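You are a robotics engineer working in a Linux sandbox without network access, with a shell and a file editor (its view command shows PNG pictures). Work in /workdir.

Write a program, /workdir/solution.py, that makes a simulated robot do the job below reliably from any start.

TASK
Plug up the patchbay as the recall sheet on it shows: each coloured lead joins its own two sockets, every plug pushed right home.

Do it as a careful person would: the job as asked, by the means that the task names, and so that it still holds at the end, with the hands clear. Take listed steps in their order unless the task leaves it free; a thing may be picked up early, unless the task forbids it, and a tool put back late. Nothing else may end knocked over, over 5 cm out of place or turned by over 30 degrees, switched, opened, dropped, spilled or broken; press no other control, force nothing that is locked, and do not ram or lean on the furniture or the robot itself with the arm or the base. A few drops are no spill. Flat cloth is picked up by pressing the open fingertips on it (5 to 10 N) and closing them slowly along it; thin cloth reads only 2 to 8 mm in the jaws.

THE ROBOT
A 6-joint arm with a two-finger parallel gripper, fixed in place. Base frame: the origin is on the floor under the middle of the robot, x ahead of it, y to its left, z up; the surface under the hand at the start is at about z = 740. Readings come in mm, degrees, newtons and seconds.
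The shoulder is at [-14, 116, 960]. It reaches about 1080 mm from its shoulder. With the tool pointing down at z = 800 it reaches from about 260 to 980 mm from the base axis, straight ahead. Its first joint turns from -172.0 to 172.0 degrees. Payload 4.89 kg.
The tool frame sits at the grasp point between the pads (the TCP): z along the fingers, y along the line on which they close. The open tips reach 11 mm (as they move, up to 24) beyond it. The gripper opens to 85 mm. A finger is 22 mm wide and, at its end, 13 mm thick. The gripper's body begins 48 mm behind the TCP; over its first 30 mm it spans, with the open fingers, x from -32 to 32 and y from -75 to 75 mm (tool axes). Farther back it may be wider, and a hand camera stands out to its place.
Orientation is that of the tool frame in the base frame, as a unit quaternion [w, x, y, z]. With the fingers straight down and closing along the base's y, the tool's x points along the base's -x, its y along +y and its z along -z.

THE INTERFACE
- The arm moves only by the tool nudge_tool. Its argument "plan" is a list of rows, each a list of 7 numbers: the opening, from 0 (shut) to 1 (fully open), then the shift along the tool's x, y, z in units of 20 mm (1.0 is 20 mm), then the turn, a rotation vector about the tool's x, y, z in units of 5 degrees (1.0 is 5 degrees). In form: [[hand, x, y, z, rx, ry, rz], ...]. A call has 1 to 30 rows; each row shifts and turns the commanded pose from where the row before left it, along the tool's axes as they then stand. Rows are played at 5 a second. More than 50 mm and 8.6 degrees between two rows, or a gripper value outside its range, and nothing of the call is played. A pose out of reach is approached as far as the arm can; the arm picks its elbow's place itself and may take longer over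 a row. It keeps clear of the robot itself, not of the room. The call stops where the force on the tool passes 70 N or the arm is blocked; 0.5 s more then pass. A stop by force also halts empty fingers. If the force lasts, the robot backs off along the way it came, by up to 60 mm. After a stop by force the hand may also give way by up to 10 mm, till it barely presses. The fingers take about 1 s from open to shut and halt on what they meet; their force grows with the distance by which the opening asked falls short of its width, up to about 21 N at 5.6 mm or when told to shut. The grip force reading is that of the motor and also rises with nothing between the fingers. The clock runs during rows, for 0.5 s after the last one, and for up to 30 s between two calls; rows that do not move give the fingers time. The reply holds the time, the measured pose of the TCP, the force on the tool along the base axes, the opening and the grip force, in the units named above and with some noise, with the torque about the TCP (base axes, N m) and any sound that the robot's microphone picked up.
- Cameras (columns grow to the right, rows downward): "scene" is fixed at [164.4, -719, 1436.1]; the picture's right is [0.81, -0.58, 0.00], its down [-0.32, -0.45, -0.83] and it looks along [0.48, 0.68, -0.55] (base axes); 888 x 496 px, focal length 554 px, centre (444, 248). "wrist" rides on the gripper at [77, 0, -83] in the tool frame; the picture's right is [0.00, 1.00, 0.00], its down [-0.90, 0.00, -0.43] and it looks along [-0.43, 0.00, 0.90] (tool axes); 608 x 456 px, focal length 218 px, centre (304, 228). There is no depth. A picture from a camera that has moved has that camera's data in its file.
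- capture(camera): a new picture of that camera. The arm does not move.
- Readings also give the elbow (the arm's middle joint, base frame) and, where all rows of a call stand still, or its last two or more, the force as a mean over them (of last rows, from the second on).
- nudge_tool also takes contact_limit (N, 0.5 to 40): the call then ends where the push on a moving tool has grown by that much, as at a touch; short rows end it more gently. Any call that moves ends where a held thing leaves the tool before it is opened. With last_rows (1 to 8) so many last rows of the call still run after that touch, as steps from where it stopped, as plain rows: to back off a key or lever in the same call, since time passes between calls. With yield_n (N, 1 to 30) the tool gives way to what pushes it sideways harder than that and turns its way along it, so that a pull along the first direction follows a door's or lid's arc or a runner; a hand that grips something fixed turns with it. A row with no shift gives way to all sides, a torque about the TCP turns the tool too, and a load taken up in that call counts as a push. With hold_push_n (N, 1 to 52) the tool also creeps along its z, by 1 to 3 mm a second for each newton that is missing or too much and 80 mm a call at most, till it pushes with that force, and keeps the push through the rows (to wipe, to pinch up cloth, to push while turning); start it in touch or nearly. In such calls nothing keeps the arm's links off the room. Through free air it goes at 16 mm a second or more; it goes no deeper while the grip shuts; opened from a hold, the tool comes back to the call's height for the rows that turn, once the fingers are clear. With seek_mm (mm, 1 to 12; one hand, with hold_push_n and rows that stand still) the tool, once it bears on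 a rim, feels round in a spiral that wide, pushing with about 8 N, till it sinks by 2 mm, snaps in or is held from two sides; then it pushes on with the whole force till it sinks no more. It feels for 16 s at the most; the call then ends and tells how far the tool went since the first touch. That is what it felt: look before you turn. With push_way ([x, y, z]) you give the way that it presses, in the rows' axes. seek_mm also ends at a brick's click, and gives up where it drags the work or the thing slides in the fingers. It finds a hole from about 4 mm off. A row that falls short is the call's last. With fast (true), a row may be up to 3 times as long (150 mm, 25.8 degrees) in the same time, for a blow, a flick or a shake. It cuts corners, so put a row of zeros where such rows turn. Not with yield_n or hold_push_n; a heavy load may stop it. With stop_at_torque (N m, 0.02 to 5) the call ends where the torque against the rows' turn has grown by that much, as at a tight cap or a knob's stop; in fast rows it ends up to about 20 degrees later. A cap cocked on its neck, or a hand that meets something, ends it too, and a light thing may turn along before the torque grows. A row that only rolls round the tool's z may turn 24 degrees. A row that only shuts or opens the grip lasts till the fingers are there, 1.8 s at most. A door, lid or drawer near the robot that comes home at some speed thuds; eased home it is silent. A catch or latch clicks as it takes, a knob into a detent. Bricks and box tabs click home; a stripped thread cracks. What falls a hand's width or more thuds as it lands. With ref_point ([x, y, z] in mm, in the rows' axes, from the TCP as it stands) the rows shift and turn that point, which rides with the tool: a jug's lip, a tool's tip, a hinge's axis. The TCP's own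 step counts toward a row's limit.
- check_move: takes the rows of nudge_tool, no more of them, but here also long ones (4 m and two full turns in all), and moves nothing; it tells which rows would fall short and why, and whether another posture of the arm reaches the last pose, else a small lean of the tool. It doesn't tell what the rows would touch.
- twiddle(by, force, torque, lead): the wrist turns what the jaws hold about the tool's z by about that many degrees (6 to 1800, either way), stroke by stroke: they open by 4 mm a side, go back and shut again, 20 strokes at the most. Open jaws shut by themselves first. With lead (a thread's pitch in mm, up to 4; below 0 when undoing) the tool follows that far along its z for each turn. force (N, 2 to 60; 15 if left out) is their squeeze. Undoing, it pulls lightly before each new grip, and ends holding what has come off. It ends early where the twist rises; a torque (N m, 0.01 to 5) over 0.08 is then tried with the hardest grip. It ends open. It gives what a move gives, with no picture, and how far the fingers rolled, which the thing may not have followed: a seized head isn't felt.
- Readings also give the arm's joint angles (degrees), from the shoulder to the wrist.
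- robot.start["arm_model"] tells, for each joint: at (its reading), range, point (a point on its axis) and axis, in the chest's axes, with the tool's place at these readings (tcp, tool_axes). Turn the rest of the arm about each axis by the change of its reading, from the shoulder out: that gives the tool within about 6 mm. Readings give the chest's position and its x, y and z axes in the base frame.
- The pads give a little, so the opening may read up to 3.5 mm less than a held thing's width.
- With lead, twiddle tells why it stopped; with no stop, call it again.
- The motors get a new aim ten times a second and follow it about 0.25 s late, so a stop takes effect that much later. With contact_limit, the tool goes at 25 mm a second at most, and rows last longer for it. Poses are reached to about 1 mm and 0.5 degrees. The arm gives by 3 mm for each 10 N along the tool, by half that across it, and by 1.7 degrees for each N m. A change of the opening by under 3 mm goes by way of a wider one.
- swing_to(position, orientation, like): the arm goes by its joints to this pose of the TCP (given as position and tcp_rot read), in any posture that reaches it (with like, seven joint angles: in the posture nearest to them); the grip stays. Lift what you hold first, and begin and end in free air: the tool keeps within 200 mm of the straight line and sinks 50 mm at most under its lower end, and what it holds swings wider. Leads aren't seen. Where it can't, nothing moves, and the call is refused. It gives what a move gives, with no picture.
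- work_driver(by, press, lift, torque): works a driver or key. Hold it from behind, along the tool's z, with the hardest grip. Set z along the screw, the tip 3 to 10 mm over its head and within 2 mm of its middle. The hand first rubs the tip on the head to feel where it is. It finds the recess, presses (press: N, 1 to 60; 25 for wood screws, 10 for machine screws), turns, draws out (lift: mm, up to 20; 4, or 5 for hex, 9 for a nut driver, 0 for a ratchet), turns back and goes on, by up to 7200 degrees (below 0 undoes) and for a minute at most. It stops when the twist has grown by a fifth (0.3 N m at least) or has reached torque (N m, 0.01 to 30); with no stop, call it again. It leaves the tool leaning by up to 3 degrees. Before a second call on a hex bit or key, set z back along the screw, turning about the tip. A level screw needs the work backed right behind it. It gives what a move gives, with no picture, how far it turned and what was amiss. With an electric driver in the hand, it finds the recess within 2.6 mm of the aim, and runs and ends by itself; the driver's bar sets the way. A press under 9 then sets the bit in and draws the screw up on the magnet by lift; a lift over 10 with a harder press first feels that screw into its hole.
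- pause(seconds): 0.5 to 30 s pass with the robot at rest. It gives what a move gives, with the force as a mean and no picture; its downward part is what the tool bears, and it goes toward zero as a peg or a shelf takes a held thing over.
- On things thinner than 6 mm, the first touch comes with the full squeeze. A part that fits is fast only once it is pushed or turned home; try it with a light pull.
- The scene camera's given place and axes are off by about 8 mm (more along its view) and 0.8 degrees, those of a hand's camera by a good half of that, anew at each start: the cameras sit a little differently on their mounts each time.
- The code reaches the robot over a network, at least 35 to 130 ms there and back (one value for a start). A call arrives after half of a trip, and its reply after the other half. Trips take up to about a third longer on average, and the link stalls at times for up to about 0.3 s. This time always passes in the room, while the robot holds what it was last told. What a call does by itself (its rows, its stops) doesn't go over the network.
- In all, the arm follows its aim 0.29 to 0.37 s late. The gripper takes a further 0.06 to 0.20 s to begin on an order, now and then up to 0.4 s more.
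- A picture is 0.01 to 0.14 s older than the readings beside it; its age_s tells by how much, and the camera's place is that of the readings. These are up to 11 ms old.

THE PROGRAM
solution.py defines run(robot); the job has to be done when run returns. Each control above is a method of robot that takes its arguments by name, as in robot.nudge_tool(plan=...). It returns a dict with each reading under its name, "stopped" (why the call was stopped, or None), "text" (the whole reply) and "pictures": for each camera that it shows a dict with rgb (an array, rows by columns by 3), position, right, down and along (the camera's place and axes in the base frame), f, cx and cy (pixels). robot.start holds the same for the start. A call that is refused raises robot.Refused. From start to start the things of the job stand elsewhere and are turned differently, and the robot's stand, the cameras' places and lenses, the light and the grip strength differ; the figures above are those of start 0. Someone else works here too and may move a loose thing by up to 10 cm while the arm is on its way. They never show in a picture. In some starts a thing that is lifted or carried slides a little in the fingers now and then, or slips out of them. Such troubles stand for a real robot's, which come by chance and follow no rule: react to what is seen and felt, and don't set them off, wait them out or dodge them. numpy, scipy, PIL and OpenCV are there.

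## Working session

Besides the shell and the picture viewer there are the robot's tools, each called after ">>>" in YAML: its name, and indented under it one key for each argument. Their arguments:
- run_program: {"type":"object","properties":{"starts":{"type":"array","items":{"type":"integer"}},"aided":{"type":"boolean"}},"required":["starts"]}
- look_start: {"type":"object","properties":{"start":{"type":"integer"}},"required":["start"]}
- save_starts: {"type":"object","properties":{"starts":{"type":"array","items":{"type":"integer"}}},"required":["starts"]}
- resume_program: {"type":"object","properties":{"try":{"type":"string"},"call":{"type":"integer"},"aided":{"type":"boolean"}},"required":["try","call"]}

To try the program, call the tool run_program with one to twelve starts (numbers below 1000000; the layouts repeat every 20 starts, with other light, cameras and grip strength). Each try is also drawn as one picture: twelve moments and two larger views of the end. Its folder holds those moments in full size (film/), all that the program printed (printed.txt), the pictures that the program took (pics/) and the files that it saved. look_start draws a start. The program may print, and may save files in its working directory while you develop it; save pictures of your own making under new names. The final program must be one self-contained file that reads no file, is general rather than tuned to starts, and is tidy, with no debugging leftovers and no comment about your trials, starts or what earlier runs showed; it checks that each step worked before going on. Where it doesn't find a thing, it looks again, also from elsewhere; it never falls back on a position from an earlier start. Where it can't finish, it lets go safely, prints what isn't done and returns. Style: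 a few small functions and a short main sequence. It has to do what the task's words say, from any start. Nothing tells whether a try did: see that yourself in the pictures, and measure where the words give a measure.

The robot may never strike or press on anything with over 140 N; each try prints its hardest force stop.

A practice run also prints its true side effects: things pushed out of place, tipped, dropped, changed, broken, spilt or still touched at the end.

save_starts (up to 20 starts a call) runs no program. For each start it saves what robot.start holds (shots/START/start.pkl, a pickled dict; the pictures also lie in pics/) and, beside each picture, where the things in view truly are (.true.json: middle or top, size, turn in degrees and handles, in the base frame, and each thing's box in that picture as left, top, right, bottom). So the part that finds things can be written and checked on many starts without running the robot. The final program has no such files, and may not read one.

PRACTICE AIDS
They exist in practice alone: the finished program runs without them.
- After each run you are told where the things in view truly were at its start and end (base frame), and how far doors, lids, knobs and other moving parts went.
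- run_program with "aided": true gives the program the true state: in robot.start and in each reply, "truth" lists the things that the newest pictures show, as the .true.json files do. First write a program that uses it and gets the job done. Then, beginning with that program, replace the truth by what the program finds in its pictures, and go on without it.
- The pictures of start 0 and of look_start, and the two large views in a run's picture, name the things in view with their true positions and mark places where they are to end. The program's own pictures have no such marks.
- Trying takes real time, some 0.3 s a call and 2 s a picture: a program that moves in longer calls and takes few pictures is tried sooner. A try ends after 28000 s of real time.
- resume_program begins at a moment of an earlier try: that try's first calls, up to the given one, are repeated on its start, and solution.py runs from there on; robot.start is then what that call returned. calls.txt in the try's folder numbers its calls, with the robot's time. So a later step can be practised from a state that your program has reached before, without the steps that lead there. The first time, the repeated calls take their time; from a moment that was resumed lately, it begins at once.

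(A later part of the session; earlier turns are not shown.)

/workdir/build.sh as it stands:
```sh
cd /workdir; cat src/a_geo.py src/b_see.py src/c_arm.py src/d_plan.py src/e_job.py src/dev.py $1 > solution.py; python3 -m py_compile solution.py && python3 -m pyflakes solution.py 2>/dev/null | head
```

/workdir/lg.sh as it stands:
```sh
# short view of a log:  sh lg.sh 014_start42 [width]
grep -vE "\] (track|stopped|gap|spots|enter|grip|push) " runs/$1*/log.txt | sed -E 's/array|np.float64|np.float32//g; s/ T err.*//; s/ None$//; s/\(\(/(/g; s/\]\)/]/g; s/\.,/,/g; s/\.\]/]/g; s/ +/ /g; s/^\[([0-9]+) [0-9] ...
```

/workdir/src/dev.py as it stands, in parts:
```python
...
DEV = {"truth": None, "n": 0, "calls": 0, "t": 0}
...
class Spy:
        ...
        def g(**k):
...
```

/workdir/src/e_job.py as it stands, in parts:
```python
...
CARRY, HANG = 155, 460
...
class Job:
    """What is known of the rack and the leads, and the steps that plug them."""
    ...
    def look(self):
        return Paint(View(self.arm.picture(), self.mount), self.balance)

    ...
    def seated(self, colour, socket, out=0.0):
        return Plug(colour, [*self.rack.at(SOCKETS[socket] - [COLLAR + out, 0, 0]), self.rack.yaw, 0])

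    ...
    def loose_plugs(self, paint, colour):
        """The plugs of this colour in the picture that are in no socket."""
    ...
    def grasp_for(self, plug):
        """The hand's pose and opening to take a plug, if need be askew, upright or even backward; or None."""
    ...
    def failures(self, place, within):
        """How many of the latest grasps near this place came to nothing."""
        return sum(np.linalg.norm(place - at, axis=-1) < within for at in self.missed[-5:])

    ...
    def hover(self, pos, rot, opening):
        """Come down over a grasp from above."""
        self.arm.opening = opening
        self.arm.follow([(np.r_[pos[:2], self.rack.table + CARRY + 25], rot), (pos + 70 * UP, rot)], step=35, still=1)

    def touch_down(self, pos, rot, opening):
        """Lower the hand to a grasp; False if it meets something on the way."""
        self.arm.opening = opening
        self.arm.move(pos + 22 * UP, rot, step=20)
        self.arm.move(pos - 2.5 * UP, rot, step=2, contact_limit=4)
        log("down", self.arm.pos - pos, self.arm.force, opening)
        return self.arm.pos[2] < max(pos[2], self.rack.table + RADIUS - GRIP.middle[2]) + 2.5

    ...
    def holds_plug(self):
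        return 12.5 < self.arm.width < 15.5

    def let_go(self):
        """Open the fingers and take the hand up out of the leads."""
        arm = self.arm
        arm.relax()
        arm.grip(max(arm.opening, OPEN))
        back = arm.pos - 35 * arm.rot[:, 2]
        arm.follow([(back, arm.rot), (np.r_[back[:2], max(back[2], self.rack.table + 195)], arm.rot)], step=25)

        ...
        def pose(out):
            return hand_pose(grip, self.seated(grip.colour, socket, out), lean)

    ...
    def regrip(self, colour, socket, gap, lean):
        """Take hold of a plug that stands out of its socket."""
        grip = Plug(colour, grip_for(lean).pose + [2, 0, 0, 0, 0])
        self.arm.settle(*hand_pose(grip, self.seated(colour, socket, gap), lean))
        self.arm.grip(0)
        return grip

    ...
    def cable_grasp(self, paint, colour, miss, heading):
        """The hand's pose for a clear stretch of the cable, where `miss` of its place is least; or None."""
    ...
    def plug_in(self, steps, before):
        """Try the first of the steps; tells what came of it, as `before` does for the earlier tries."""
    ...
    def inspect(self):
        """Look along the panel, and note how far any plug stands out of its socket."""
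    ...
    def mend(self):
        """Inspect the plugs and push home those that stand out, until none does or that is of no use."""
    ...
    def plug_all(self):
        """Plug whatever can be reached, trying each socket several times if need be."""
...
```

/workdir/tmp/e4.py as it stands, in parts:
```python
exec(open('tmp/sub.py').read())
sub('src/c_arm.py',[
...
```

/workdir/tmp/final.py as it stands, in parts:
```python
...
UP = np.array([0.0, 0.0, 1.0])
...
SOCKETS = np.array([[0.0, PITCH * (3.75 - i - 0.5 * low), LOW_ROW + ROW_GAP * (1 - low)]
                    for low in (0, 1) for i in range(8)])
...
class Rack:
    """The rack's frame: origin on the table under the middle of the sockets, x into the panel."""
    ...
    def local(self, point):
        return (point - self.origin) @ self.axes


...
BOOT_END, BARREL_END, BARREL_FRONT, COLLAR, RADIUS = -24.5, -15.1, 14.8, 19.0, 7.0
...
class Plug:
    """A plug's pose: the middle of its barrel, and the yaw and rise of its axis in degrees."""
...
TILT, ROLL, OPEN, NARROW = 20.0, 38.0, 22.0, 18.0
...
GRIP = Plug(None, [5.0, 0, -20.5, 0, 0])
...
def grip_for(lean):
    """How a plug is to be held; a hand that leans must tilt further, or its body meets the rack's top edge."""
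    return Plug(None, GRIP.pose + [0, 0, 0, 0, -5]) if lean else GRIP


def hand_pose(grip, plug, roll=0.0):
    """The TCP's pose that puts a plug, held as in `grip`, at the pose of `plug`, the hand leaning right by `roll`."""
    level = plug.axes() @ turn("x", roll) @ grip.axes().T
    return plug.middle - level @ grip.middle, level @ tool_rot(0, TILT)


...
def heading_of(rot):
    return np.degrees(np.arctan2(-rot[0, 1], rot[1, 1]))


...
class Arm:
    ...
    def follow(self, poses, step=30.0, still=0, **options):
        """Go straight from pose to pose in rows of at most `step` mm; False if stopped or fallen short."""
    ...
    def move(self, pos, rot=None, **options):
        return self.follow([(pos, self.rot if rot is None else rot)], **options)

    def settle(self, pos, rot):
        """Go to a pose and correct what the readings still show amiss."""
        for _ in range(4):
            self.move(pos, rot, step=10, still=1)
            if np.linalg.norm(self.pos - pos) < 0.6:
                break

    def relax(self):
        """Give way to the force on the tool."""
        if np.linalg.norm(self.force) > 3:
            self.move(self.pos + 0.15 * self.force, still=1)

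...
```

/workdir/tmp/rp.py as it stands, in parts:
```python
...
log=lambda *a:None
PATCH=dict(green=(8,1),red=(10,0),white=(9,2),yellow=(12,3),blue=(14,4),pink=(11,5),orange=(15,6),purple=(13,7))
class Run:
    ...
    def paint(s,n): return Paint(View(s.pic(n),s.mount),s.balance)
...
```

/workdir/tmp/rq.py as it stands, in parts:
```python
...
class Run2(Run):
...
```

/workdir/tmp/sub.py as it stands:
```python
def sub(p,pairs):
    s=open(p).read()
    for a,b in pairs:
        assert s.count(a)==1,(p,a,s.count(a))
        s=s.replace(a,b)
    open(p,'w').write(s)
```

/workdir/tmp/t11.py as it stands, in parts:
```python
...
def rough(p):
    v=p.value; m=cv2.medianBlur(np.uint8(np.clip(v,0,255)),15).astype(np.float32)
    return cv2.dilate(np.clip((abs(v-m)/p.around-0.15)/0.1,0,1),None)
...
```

```bash
cd /workdir && grep -h "\] gap" runs/037*/log.txt runs/039*/log.txt runs/040*/log.txt | head -3; grep -h "\] gap" runs/037*/log.txt runs/039*/log.txt runs/040*/log.txt | wc -l; grep -n "def gap" -A8 src/e_job.py; grep -n "def see_grip" -A13 src/e_job.py; grep -n "def cable_grasp" -A85 src/e_job.py; cat final.py
```

```text
[209 413 1185] gap 2 -0.02 1.00
[209 413 1185] gap 10 0.13 1.00
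[209 413 1186] gap 11 0.10 0.67
1597
309:    def gap(self, paint, colour, socket):
310-        """How far the plug stands out of its socket; None if it isn't seen there."""
311-        fits = [fit_plug([paint], self.seated(colour, socket, out), [6] + [0.01] * 4, ENDS) for out in range(0, 25, 6)]
312-        plug = max(fits, key=lambda fit: fit.score)
313-        log("gap", socket, -self.rack.local(plug.middle)[0] - COLLAR, plug.score)
314-        return -self.rack.local(plug.middle)[0] - COLLAR if plug.score > 0.45 else None
315-
316-    def push_home(self, grip, socket, lean, snaps):
317-        """Push until the plug snaps home, taking a new hold where that is needed; else draw it out again."""
272:    def see_grip(self, grip):
273-        """Measure the held plug and the sockets anew; None if the plug can't go in as it is held."""
274-        picture = self.arm.picture()
275-        self.rack = calibrate([picture], self.rack, self.mount, [4, 4, 0.01, 0.5] + [0.01] * 6)[0]
276-        log("track", self.rack.pose)
277-        paint = Paint(View({**picture, **self.arm.camera}, self.mount), self.balance)
278-        seen = fit_plug([paint], grip, [1.5, 0.01, 1, 0.01, 10], ENDS)
279-        if grip.colour == "white" and seen.rise > grip.rise + 2:  # its shaded front is easily seen too far forward
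280-            seen = fit_plug([paint], grip, [1.5, 0.01, 1, 0.01, 0.01], REAR)
281-        log("grip", grip.pose, seen.pose, seen.score, self.arm.width, truth(seen.moved(self.arm.rot @ tool_rot(0, TILT).T, self.arm.pos)))
282-        return seen if self.holds_plug() and seen.score > 0.4 and -25 < seen.rise < 9 else None
283-
284-    def enter(self, grip, socket, lean):
285-        """Bring the held plug's tip into the socket; gives where it sits in the hand, or None."""
363:    def cable_grasp(self, paint, colour, miss, heading):
364-        """The hand's pose for a clear stretch of the cable, where `miss` of its place is least; or None."""
365-        points, yaws, scores = find_cable(paint, colour, self.rack.table + 2.5)
366-        good = (scores > 0.3) & (self.rack.local(points)[:, 0] < -110) & (self.failures(points, 35) == 0)
367-        good &= np.linalg.norm(wrist_at(points + 20 * UP, tool_rot(0, 0)), axis=1) > FOLDED
368-        if not good.any():
369-            return None
370-        points, yaws, scores = points[good], yaws[good], scores[good]
371-        buried = np.array([covered(place, self.patch, self.plugged, 20) > 0 for place in self.rack.local(points)])
372-        i = np.argmax(scores - 0.008 * miss(points) - 0.3 * buried)
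373-        log("cable", self.rack.local(points[i]), yaws[i], scores[i])
374-        return points[i] + 23 * UP, tool_rot((yaws[i] - heading + 90) % 180 - 90 + heading, 0), NARROW
375-
376-    def take_cable(self, zone, colour, miss):
377-        """Grasp the cable where cable_grasp() has it, after a second look from close by; False if it isn't held."""
378-        arm = self.arm
379-        if not (rough := self.cable_grasp(zone, colour, miss, self.rack.yaw)):
380-            return False
381-        self.hover(*rough)
382-        near = self.look()
383-        grasp = self.cable_grasp(near, colour, lambda points: np.linalg.norm(points - rough[0], axis=1), near.view.yaw)
384-        if grasp:
385-            self.touch_down(*grasp)
386-            arm.relax()
387-            arm.grip(0)
388-            log("cable shut", arm.width, self.rack.local(arm.pos))
389-        held = grasp and 1.5 < arm.width < 8
390-        self.missed = [] if held else [*self.missed, rough[0]]
391-        return held
392-
393-    def move_lead(self, colour):
394-        """Draw an unplugged lead out by its bend, and lay it down beside the rack, askew so that its plugs part."""
395-        arm, rack, plugs = self.arm, self.rack, self.rack.at([*self.places[colour], 0])
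396-        zone = self.look_down(-290, self.places[colour][1])
397-        if not self.take_cable(zone, colour, lambda points: off_far_end(points, plugs)):
398-            return
399-        others = [self.places[c][1] for c in self.patch if c != colour and c not in self.plugged.values()]
400-        sides = sorted((-325, 325), key=lambda y: abs(y - self.places[colour][1]))
401-        y = max(sides, key=lambda y: min([130] + [abs(y - other) for other in others]))
402-        dx, dy, _ = plugs - arm.pos
403-        yaw = wrap(heading_of(arm.rot) - np.degrees(np.arctan2(dy, dx)) - np.copysign(50, y))
404-        rot = tool_rot(rack.yaw + np.clip(yaw, -100, 100), 0)
405-        path = [(-240, rack.local(arm.pos)[1], 440), (-200, y, 440), (-20, y, 390), (-50, y, 310), (-230, y, 210)]
406-        if arm.follow([(arm.pos + 280 * UP, arm.rot)] + [(rack.at(p), rot) for p in path], step=28):
407-            arm.move(rack.at([-300, y, 45]), step=22)
408-            self.places[colour] = np.array([-100, 0.9 * y])
409-        else:
410-            self.places[colour] = rack.local(arm.pos)[:2]
411-            arm.move(rack.at([-260, self.places[colour][1], 45]), step=22)
412-
413-    def free_end(self, colour, socket, plug):
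414-        """Draw the free end of a half plugged lead to a clear spot, its plug pointing away from the socket."""
415-        arm, rack, anchor = self.arm, self.rack, self.seated(colour, socket).middle
416-        y0 = SOCKETS[socket, 1]
417-
418-        def miss(points):
419-            return abs(np.linalg.norm(points - plug.middle, axis=1) - 55) if plug else off_far_end(points, anchor)
420-
421-        zone = self.look_down(-300, y0)
422-        if not self.take_cable(zone, colour, miss):
423-            return
424-        (x, y), side = self.spot_beside(zone, colour, socket)
425-        onward = plug.middle - arm.pos if plug else arm.pos - anchor
426-        rot = tool_rot(rack.yaw + side * (80 if -arm.rot[:, 0] @ onward > 0 else -100), 0)
427-        clear = rack.at([-310, np.clip(rack.local(arm.pos)[1], y0 - 150, y0 + 150), 110])
428-        path = [(arm.pos + 25 * UP, arm.rot), (clear, arm.rot), (rack.at([x, y - 30 * side, 110]), rot),
429-                (rack.at([x, y - 55 * side, 45]), rot)]
430-        if not arm.follow(path, step=5, contact_limit=7):
431-            arm.move(np.r_[arm.pos[:2], rack.table + 45], step=5, contact_limit=7)
432-        self.places[colour] = rack.local(arm.pos)[:2] + [0, 50 * side]
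433-
434-    def plug_in(self, steps, before):
435-        """Try the first of the steps; tells what came of it, as `before` does for the earlier tries."""
436-        colour, socket, lean = steps[0]
437-        log("==", colour, socket, lean, before)
438-        self.next_grip = grip_for(lean)
439-        anchor = next((s for s, c in self.plugged.items() if c == colour), None)
440-        zone = self.look_down(-260, SOCKETS[socket, 1]) if anchor is None else None
441-        paint, plugs = self.search(colour)
442-        if not self.as_expected(paint):
443-            return "changed"
444-        bother, plug, spot = self.choose(paint, plugs, zone, steps)
445-        if plugs:
446-            self.places[colour] = self.rack.local((plug or plugs[0]).middle)[:2]
447-        if (before[-1:] in (["not in"], ["home"]) or not plug) and self.found_in(colour, socket):
448-            return "found in"
# builds the final solution.py: the sources without their logging
import re,sys
s=''.join(open('/workdir/src/%s.py'%f).read() for f in('a_geo','b_see','c_arm','d_plan','e_job'))
s=''.join(l for l in s.splitlines(True) if not re.match(r'\s*(log\(|scene\(self\)|print\("plugged")',l)).replace('Spy(robot)','robot')
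compile(s,'x','exec'); open(sys.argv[1] if len(sys.argv)>1 else '/workdir/solution.py','w').write(s)
```

```bash
cd /workdir && grep -h "\] gap" runs/037*/log.txt runs/039*/log.txt runs/040*/log.txt | awk '$7>0.45{print $6, $7, $5}' | sort -n | awk '$1<-1.2 || $1>1.8' | tr '\n' ';'; echo; grep -h "tries" runs/03[79]*/printed.txt runs/040*/printed.txt | cut -c1-220
```

```text
-1.50 0.87 0;-1.42 0.67 5;-1.36 0.67 11;-1.35 1.00 9;-1.28 0.67 11;-1.27 1.00 8;-1.25 1.00 11;-1.24 1.00 10;1.83 0.73 12;1.84 1.00 10;1.85 1.00 6;1.86 1.00 3;1.87 0.87 7;1.89 1.00 14;1.91 1.00 4;2.01 0.67 12;2.03 1.00 2;2.14 0.67 12;2.15 0.87 15;2.22 0.53 13;2.34 0.73 13;2.35 0.67 12;2.39 1.00 1;2.46 0.67 12;3.05 0.53 13;7.67 0.93 12;
plugged 16 tries {9: ['missed', 'home'], 12: ['pulled', 'home'], 14: ['pulled', 'home']}
plugged 16 tries {14: ['pulled', 'made room', 'missed', 'home']}
plugged 16 tries {10: ['pulled', 'home'], 14: ['pulled', 'home']}
plugged 16 tries {10: ['pulled', 'home'], 13: ['made room', 'home']}
plugged 16 tries {12: ['pulled', 'home'], 14: ['pulled', 'home']}
plugged 16 tries {3: ['not in', 'home'], 4: ['made room', 'home'], 12: ['pulled', 'home'], 14: ['pulled', 'missed', 'made room', 'home']}
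plugged 16 tries {14: ['pulled', 'home']}
plugged 16 tries {14: ['pulled', 'home']}
plugged 16 tries {3: ['made room', 'missed', 'pulled', 'missed', 'home'], 13: ['missed', 'home'], 14: ['pulled', 'pulled', 'home']}
plugged 16 tries {1: ['missed', 'pulled', 'home'], 14: ['pulled', 'home']}
plugged 16 tries {12: ['missed', 'pulled', 'home'], 14: ['pulled', 'home']}
plugged 16 tries {}
plugged 16 tries {12: ['missed', 'pulled', 'home'], 15: ['made room', 'missed', 'made room', 'home']}
plugged 16 tries {10: ['pulled', 'home']}
plugged 16 tries {10: ['made room', 'home'], 14: ['pulled', 'home'], 15: ['made room', 'missed', 'home']}
plugged 16 tries {12: ['pulled', 'home'], 14: ['pulled', 'home']}
plugged 16 tries {12: ['pulled', 'home'], 14: ['pulled', 'home'], 15: ['missed', 'pulled', 'home']}
plugged 16 tries {3: ['missed', 'pulled', 'home'], 12: ['made room', 'home'], 14: ['pulled', 'home']}
plugged 16 tries {9: ['missed', 'home'], 10: ['pulled', 'home'], 14: ['pulled', 'home']}
plugged 16 tries {13: ['made room', 'home']}
plugged 16 tries {12: ['pulled', 'pulled', 'home'], 14: ['pulled', 'home']}
plugged 16 tries {12: ['pulled', 'home'], 14: ['pulled', 'home']}
plugged 16 tries {12: ['pulled', 'pulled', 'missed', 'pulled', 'home'], 14: ['pulled', 'home']}
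plugged 16 tries {10: ['missed', 'not in', 'home'], 12: ['pulled', 'home'], 14: ['pulled', 'pulled', 'home']}
plugged 16 tries {12: ['pulled', 'home'], 14: ['pulled', 'home']}
plugged 16 tries {14: ['pulled', 'home']}
plugged 16 tries {3: ['pulled', 'home'], 10: ['made room', 'missed', 'made room', 'missed', 'made room', 'missed', 'made room', 'not in', 'home'], 14: ['pulled', 'home']}
plugged 16 tries {12: ['pulled', 'home'], 14: ['pulled', 'home']}
plugged 16 tries {8: ['made room', 'missed', 'made room', 'missed', 'pulled', 'home'], 14: ['pulled', 'missed', 'home']}
plugged 16 tries {14: ['pulled', 'home']}
```

```bash
cd /workdir && cat > tmp/ed.py <<'EOF'
exec(open('tmp/sub.py').read())
sub('src/e_job.py',[
('''        plug = max(fits, key=lambda fit: fit.score)
        log("gap", socket, -self.rack.local(plug.middle)[0] - COLLAR, plug.score)
        return -self.rack.local(plug.middle)[0] - COLLAR if plug.score > 0.45 else None
''','''        gaps = [(fit.score, -self.rack.local(fit.middle)[0] - COLLAR) for fit in fits]
        score, gap = max(((score, gap) for score, gap in gaps if gap > -3), key=lambda pair: pair[0], default=(0, 0))
        log("gap", socket, gap, score)
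        return gap if score > 0.45 else None
'''),
('''        if grip.colour == "white" and seen.rise > grip.rise + 2:  # its shaded front is easily seen too far forward
''','''        if grip.colour == "white" and 2 < seen.rise - grip.rise < 10:  # its shaded front may look too far forward
'''),
('''        return seen if self.holds_plug() and seen.score > 0.4 and -25 < seen.rise < 9 else None
''','''        sure = seen.score > 0.4 and np.linalg.norm(seen.middle - grip.middle) < 10
        return seen if sure and self.holds_plug() and -25 < seen.rise < 9 else None
'''),
('''        """Take hold of a plug that stands out of its socket."""
        grip = Plug(colour, grip_for(lean).pose + [2, 0, 0, 0, 0])
        self.arm.settle(*hand_pose(grip, self.seated(colour, socket, gap), lean))
        self.arm.grip(0)
''','''        """Take hold of a plug that stands out of its socket; one that droops from its tip is raised level."""
        grip = Plug(colour, grip_for(lean).pose + [2, 0, 0, 0, 0])
        pos, rot = hand_pose(grip, self.seated(colour, socket, gap), lean)
        droop = np.clip(gap - 18, 0, 8)
        self.arm.settle(pos - droop * UP, rot)
        self.arm.grip(0)
        if droop:
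            self.arm.move(pos, step=2, contact_limit=8)
'''),
('''    def take_cable(self, zone, colour, miss):
        """Grasp the cable where cable_grasp() has it, after a second look from close by; False if it isn't held."""
        arm = self.arm
        if not (rough := self.cable_grasp(zone, colour, miss, self.rack.yaw)):
            return False
        self.hover(*rough)
        near = self.look()
        grasp = self.cable_grasp(near, colour, lambda points: np.linalg.norm(points - rough[0], axis=1), near.view.yaw)
        if grasp:
            self.touch_down(*grasp)
            arm.relax()
            arm.grip(0)
            log("cable shut", arm.width, self.rack.local(arm.pos))
        held = grasp and 1.5 < arm.width < 8
        self.missed = [] if held else [*self.missed, rough[0]]
        return held
''','''    def tail_grasp(self, plug):
        """The hand's pose for the cable just behind a plug that lies where there is no room to take it; or None."""
        tails = [Plug(None, [*(plug.middle - back * plug.axis), plug.yaw, 0]) for back in (35, 45, 55)]
        grasps = [g for g in map(self.grasp_for, tails) if g and not self.failures(g[0], 15)]
        return grasps[0] if grasps and not self.grasp_for(plug) else None

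    def take_cable(self, zone, colour, miss, plug=None):
        """Grasp the cable behind its plug, or else on a clear stretch after a second look; False if it isn't held."""
        arm, grasp = self.arm, plug and self.tail_grasp(plug)
        if not (rough := grasp or self.cable_grasp(zone, colour, miss, self.rack.yaw)):
            return False
        self.hover(*rough)
        if not grasp:
            near = self.look()
            grasp = self.cable_grasp(near, colour, lambda at: np.linalg.norm(at - rough[0], axis=1), near.view.yaw)
        if grasp:
            self.touch_down(*grasp)
            arm.relax()
            arm.grip(0)
            log("cable shut", arm.width, self.rack.local(arm.pos), grasp is rough)
        held = grasp and 1.5 < arm.width < 10
        self.missed = [] if held else [*self.missed, rough[0]]
        return held
'''),
('''        if not self.take_cable(zone, colour, miss):
            return
        (x, y), side''','''        if not self.take_cable(zone, colour, miss, plug):
            return
        (x, y), side'''),
])
EOF
python3 tmp/ed.py && cat > tmp/extra.py <<'EOF'


def run(robot):
    job = Job(Spy(robot))
    job.rack, job.mount, job.balance, job.patch = Rack([765.8, -158.2, 738.9, -1.8]), np.array([-4.5, -4.76, -1.56, 0.29, 0.15, 0.07]), np.array([0.972, 0.972, 1.06]), {'green': (8, 1), 'red': (10, 0), 'white': (9, 2), 'yellow': (12, 3), 'blue': (14, 4), 'pink': (11, 5), 'orange': (15, 6), 'purple': (13, 7)}
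    job.plugged = {9: 'white', 8: 'green', 1: 'green'}
    job.places = {c: np.array({'white': (-120, 91), 'red': (-60, 180)}.get(c, (-130, -100)), float) for c in job.patch}
    job.let_go()
    tries = ["home"]
    while len(job.plugged) < 4 and len(tries) < 7:
        tries.append(job.plug_in([("white", 2, 0.0)], tries))
        job.let_go()
    job.inspect()
    print(tries, job.plugged, job.proud)
EOF
sh build.sh tmp/extra.py; cat > tmp/y6.py <<'EOF'
exec(open('/workdir/tmp/rq.py').read())
r=Run2('041_start367')
j=r.job(0); j.plugged={9:'white',8:'green',1:'green'}; j.next_grip=GRIP; j.places={c:np.array([-50.,50]) for c in PATCH}
for n in (260,279,301,315,414):
    q=j.loose_plugs(r.paint(n),'white')[0]; g=j.tail_grasp(q)
    print(n,g and (r.rack.local(g[0]),heading_of(g[1]),g[1][:,2],g[2]))
for n in (69,130,139,176,198,221): print(n,j.gap(r.paint(n),'white',2))
EOF
python3 tmp/y6.py | sed 's/np.float64//g; s/array//g'
```

```text
260 (([-71.89,  85.55,  27.5 ]), (-21.0), ([ 0.32, -0.12, -0.94]), 21.15)
279 (([-84.31,  88.02,  27.5 ]), (-28.0), ([ 0.3 , -0.16, -0.94]), 18.0)
301 (([-80.21,  79.52,  27.5 ]), (-28.0), ([ 0.3 , -0.16, -0.94]), 18.0)
315 (([-81.39,  82.38,  27.5 ]), (-28.0), ([ 0.3 , -0.16, -0.94]), 18.0)
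414 (([-72.1 ,  88.12,  27.5 ]), (-19.999999999999996), ([ 0.32, -0.12, -0.94]), 18.0)
69 None
130 23.609146602418505
139 None
176 24.955716400160632
198 27.671477570576997
221 24.371930823343575
```

>>> resume_program:
  try: "041_start367"
  call: 126

```text
start 367: the program ran to its end; ended at 368 s after 80 calls; force stops 1, the hardest at 70 N; side effects: none; picture: runs/043_start367/film.png
truly, at the start (base frame, mm): green patch lead middle [566.0, 95.0, 746.0]; green jack plug middle [671.0, 171.0, 747.0], turned -67.0 degrees; green jack plug middle [708.0, 142.0, 747.0], turned -62.0 degrees; red patch lead middle [545.0, 70.0, 744.0]; red jack plug middle [693.0, 78.0, 747.0], turned -96.0 degrees; red jack plug middle [673.0, 30.0, 747.0], turned -97.0 degrees; white patch lead middle [505.0, -68.0, 743.0]; white jack plug middle [638.0, -55.0, 747.0], turned -94.0 degrees; white jack plug middle [650.0, -100.0, 747.0], turned -94.0 degrees; yellow patch lead middle [507.0, -134.0, 743.0]; yellow jack plug middle [654.0, -149.0, 747.0], turned -104.0 degrees; yellow jack plug middle [628.0, -188.0, 747.0], turned -104.0 degrees; blue patch lead middle [514.0, -219.0, 743.0]; blue jack plug middle [644.0, -243.0, 747.0], turned -111.0 degrees; blue jack plug middle [644.0, -290.0, 747.0], turned -111.0 degrees; pink patch lead middle [532.0, -372.0, 743.0]
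truly, at the end (base frame, mm): green patch lead middle [563.0, 94.0, 746.0]; green jack plug middle [666.0, 170.0, 747.0], turned -68.0 degrees; green jack plug middle [707.0, 143.0, 747.0], turned -62.0 degrees; red patch lead middle [543.0, 69.0, 744.0]; red jack plug middle [690.0, 79.0, 747.0], turned -96.0 degrees; red jack plug middle [673.0, 30.0, 747.0], turned -97.0 degrees; white patch lead middle [633.0, -53.0, 811.0]; white jack plug middle [766.0, -65.0, 852.0], turned -93.0 degrees; white jack plug middle [767.0, -40.0, 802.0], turned -92.0 degrees; yellow patch lead middle [507.0, -134.0, 743.0]; yellow jack plug middle [654.0, -149.0, 747.0], turned -104.0 degrees; yellow jack plug middle [628.0, -188.0, 747.0], turned -104.0 degrees; blue patch lead middle [514.0, -219.0, 743.0]; blue jack plug middle [644.0, -243.0, 747.0], turned -111.0 degrees; blue jack plug middle [644.0, -290.0, 747.0], turned -111.0 degrees; pink patch lead middle [532.0, -372.0, 743.0]
['home', 'changed', 'home', 'found in', 'missed', 'found in', 'found in'] {9: 'white', 2: 'white'} {}
```

>>> resume_program:
  try: "041_start367"
  call: 260

```text
start 367: the program ran to its end; ended at 560 s after 72 calls; force stops 0; side effects: none; picture: runs/044_start367/film.png
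truly, at the start (base frame, mm): green patch lead middle [566.0, 95.0, 746.0]; green jack plug middle [671.0, 171.0, 747.0], turned -67.0 degrees; green jack plug middle [708.0, 142.0, 747.0], turned -62.0 degrees; red patch lead middle [545.0, 70.0, 744.0]; red jack plug middle [693.0, 78.0, 747.0], turned -96.0 degrees; red jack plug middle [673.0, 30.0, 747.0], turned -97.0 degrees; white patch lead middle [505.0, -68.0, 743.0]; white jack plug middle [638.0, -55.0, 747.0], turned -94.0 degrees; white jack plug middle [650.0, -100.0, 747.0], turned -94.0 degrees; yellow patch lead middle [507.0, -134.0, 743.0]; yellow jack plug middle [654.0, -149.0, 747.0], turned -104.0 degrees; yellow jack plug middle [628.0, -188.0, 747.0], turned -104.0 degrees; blue patch lead middle [514.0, -219.0, 743.0]; blue jack plug middle [644.0, -243.0, 747.0], turned -111.0 degrees; blue jack plug middle [644.0, -290.0, 747.0], turned -111.0 degrees; pink patch lead middle [532.0, -372.0, 743.0]
truly, at the end (base frame, mm): green patch lead middle [563.0, 94.0, 746.0]; green jack plug middle [667.0, 170.0, 747.0], turned -68.0 degrees; green jack plug middle [707.0, 143.0, 747.0], turned -61.0 degrees; red patch lead middle [543.0, 69.0, 744.0]; red jack plug middle [690.0, 79.0, 747.0], turned -96.0 degrees; red jack plug middle [673.0, 30.0, 747.0], turned -97.0 degrees; white patch lead middle [634.0, -61.0, 805.0]; white jack plug middle [766.0, -65.0, 852.0], turned -93.0 degrees; white jack plug middle [765.0, -40.0, 802.0], turned -93.0 degrees; yellow patch lead middle [507.0, -134.0, 743.0]; yellow jack plug middle [654.0, -149.0, 747.0], turned -104.0 degrees; yellow jack plug middle [628.0, -188.0, 747.0], turned -104.0 degrees; blue patch lead middle [514.0, -219.0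, 743.0]; blue jack plug middle [644.0, -243.0, 747.0], turned -111.0 degrees; blue jack plug middle [644.0, -290.0, 747.0], turned -111.0 degrees; pink patch lead middle [532.0, -372.0, 743.0]
['home', 'changed', 'home', 'found in', 'missed', 'found in', 'found in'] {9: 'white', 2: 'white'} {9: np.float64(2.431935761759018)}
```

```bash
cd /workdir && cut -c1-180 runs/043_start367/log.txt | sed 's/np.float64//g; s/array//g' | grep -v spots | head -50; echo; cut -c1-180 runs/044_start367/log.txt | sed 's/np.float64//g; s/array//g' | grep -v spots | head -24
```

```text
[2 231 250] == white 2 0.00 ['home']
[4 232 254] search (-120, 91) []
[6 235 259] search (-230, 64) [(([-271.,  297.,    7.]), 100, 0.9, (34.0))]
[6 235 259] CAME OUT 8
[6 235 259] CAME OUT 1
[8 239 262] == white 2 0.00 ['home', 'changed']
[10 240 266] search (-120, 91) []
[12 243 271] search (-230, 64) [(([-271.,  297.,    7.]), 100, 0.9, (33.0))]
[14 249 279] fit (([-271.5,  295.7,    8.5]), ([103.1,  -7.6]), (0.6818181818181818))
[16 254 283] down [ 0.2 -0.4 -2.2] [0.1 0.1 0.1] 18.00
[18 257 286] shut 13.50 [  5.1   0.  -18.4  -0.   -0. ] [0.1 0.9 0.1]
[22 266 311] track [ 768.9 -155.8  738.9   -2.4]
[22 266 311] grip [  5.1   0.  -18.4  -0.   -0. ] [  3.1   0.  -18.4  -0.   -0. ] 0.62 13.50 None
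[27 274 330] enter [-20.9  -0.9  -1.6] [-1.4 -1.9 -2.7]
[28 279 343] stopped [ 1.2 -0.7 -1. ] [-1.1  0.3 -0.8]
[29 281 347] push [ 1.3 -0.8 -0.7] [-16.8   1.6   1.8] 1
[32 285 355] == white 2 0.00 ['home', 'changed', 'home']
[34 287 360] search (-271, 297) [(([-38., 373.,  45.]), -44, 0.67, (190.0))]
[36 291 364] gap 2 -0.26 1.00
[38 294 367] == white 2 0.00 ['home', 'changed', 'home', 'found in']
[40 297 372] search (-38, 373) [(([-86., 503.,   7.]), -140, 0.56, (123.0))]
[43 306 384]    STOP stopped in row 4: the held thing left the tool; the commanded pose is now t
[43 306 384]    SHORT [702.4 347.4 846.3] [662.2 284.9 963.9] {} [-0.6  0.3 -1.9]
[44 306 388] second view None
[44 306 388] fit None
[46 311 392] == white 2 0.00 ['home', 'changed', 'home', 'found in', 'missed']
[48 315 400] search (-86, 503) []
[50 318 406] search (-196, 352) []
[52 322 411] search (-200, 300) []
[54 326 417] search (-200, 0) []
[56 329 423] search (-200, -300) []
[58 334 429] gap 2 -0.17 0.93
[60 337 431] == white 2 0.00 ['home', 'changed', 'home', 'found in', 'missed', 'found in']
[62 339 436] search (-86, 503) []
[64 343 442] search (-196, 352) []
[66 346 448] search (-200, 300) []
[68 350 454] search (-200, 0) []
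[70 354 461] search (-200, -300) []
[72 359 466] gap 2 -0.25 1.00
[78 365 475] gap 2 0.18 1.00
[80 367 479] gap 9 -0.36 1.00
[80 367 480] gap 2 -0.15 1.00

[2 442 246] == white 2 0.00 ['home']
[4 444 251] search (-120, 91) []
[6 447 256] search (-230, 64) [(([-269.,  297.,    7.]), 100, 0.71, (48.0))]
[6 447 256] CAME OUT 8
[6 447 256] CAME OUT 1
[8 451 260] == white 2 0.00 ['home', 'changed']
[10 452 264] search (-120, 91) []
[12 455 269] search (-230, 64) [(([-270.,  298.,    7.]), 100, 0.78, (43.0))]
[14 461 277] fit (([-270.3,  297.4,    7.3]), ([104.9,  -6.5]), (0.7424242424242424))
[16 467 281] down [ 0.6  0.3 -1. ] [ 0.4 -0.3 -0.2] 18.00
[18 469 285] shut 13.60 [  4.6   0.  -20.6  -0.   -0.2] [ 0.   0.2 -0.3]
[22 478 311] track [ 769.  -155.8  738.9   -2.4]
[22 478 311] grip [  4.6   0.  -20.6  -0.   -0.2] [  2.5   0.  -20.4  -0.   -0.2] 0.50 14.00 None
[24 483 321] enter [-22.1  -0.8  -1.8] [-2.9 -1.7 -5.1]
[25 487 334] push [ 1.7 -0.9 -1.4] [-21.7  -2.8  -0.8] 1
[28 492 340] == white 2 0.00 ['home', 'changed', 'home']
[30 494 346] search (-270, 298) [(([-33., 377.,  45.]), -44, 0.55, (206.0))]
[32 498 351] gap 2 0.22 1.00
[34 501 353] == white 2 0.00 ['home', 'changed', 'home', 'found in']
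[36 503 358] search (-33, 377) [(([-94., 486.,  45.]), -140, 0.56, (118.0))]
[40 516 375] second view None
[40 516 375] fit None
[42 520 379] == white 2 0.00 ['home', 'changed', 'home', 'found in', 'missed']
[44 521 383] search (-94, 486) []
```

View /workdir/runs/043_start367/film.png

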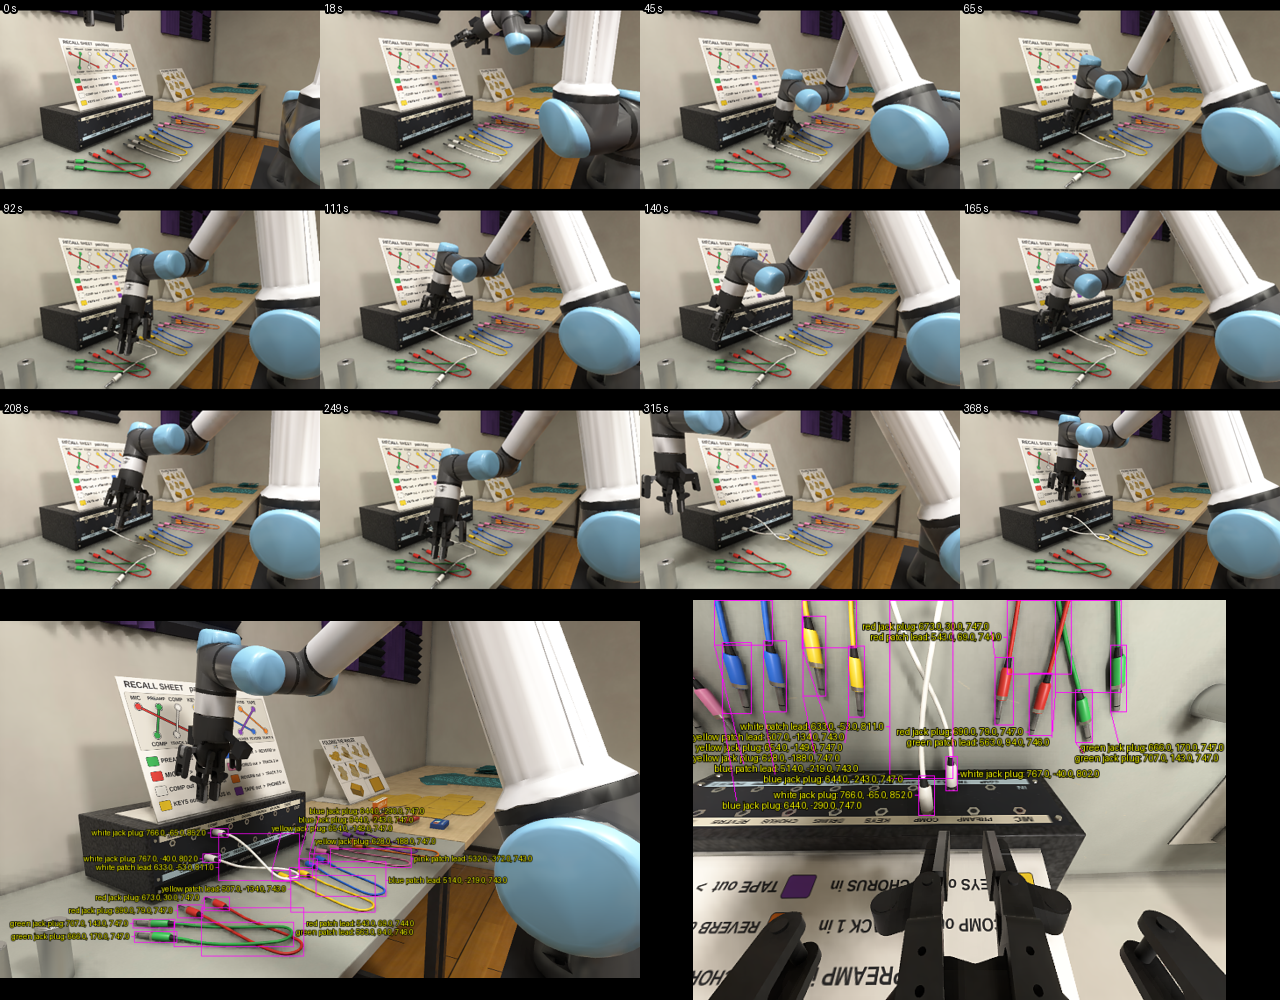

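```bash
cd /workdir && cat > tmp/sab.py <<'EOF'


_enter, _plan, SAB = Job.enter, plan, {}
def enter(self, grip, socket, lean):
    if not SAB:
        rng = np.random.default_rng(int(abs(self.rack.pose.sum()) * 1000))
        ks = [*rng.choice([1, 3, 5, 7], 2, replace=False), *rng.choice([0, 2, 4, 6], 1)]
        SAB.update({int(k): "drop" for k in ks}); SAB[int(rng.choice([k for k in range(8) if k not in SAB]))] = "hang"; SAB[99] = ""
        print("sabotage", SAB)
    mode, arm = SAB.pop(len(self.plugged), None), self.arm
    if mode == "drop":
        pos, rot = hand_pose(grip, self.seated(grip.colour, socket, 42), lean)
        arm.follow([(pos + self.rack.axes @ [-24, -0.6 * lean, CARRY - SOCKETS[socket, 2]], rot), (pos, rot)], step=20, still=1)
        arm.grip(OPEN); arm.follow([], still=3); arm.grip(0); log("SABOTAGE drop", socket, arm.width); print("drop", socket)
        return None
    held = _enter(self, grip, socket, lean)
    if held and mode == "hang":
        arm.move(*hand_pose(held, self.seated(grip.colour, socket, 24), lean), step=2, still=1)
        arm.grip(OPEN); log("SABOTAGE hang", socket); print("hang", socket)
        return None
    return held
Job.enter = enter
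def plan(patch, places, plugged, given_up):
    return _plan(patch, places, plugged, given_up) if len(plugged) < 8 and DEV["calls"] < 750 else ()
def finish(self):
    self.plug_all(); self.mend(); print("proud", self.proud)
Job.finish = finish
EOF
sh build.sh tmp/sab.py; tail -22 src/e_job.py
```

```text
            if not self.undone():
                break
        self.arm.move(self.rack.at([-250, 0, 350]))

    def undone(self):
        home = set(self.plugged) - set(self.proud)
        return [colour for colour, ends in self.patch.items() if not home.issuperset(ends)]


def run(robot):
    job = Job(Spy(robot))
    if not (job.find_rack() and job.find_patch()):
        print("Nothing is plugged: the patchbay or its recall sheet was not found.")
        return
    try:
        job.find_leads()
        job.finish()
    except robot.Refused as refusal:
        print("Stopped, as the robot refused a move:", refusal)
        job.let_go()
    undone = job.undone()
    print("Not plugged right home: " + ", ".join(undone) if undone else "Every lead is plugged as the sheet shows.")
```

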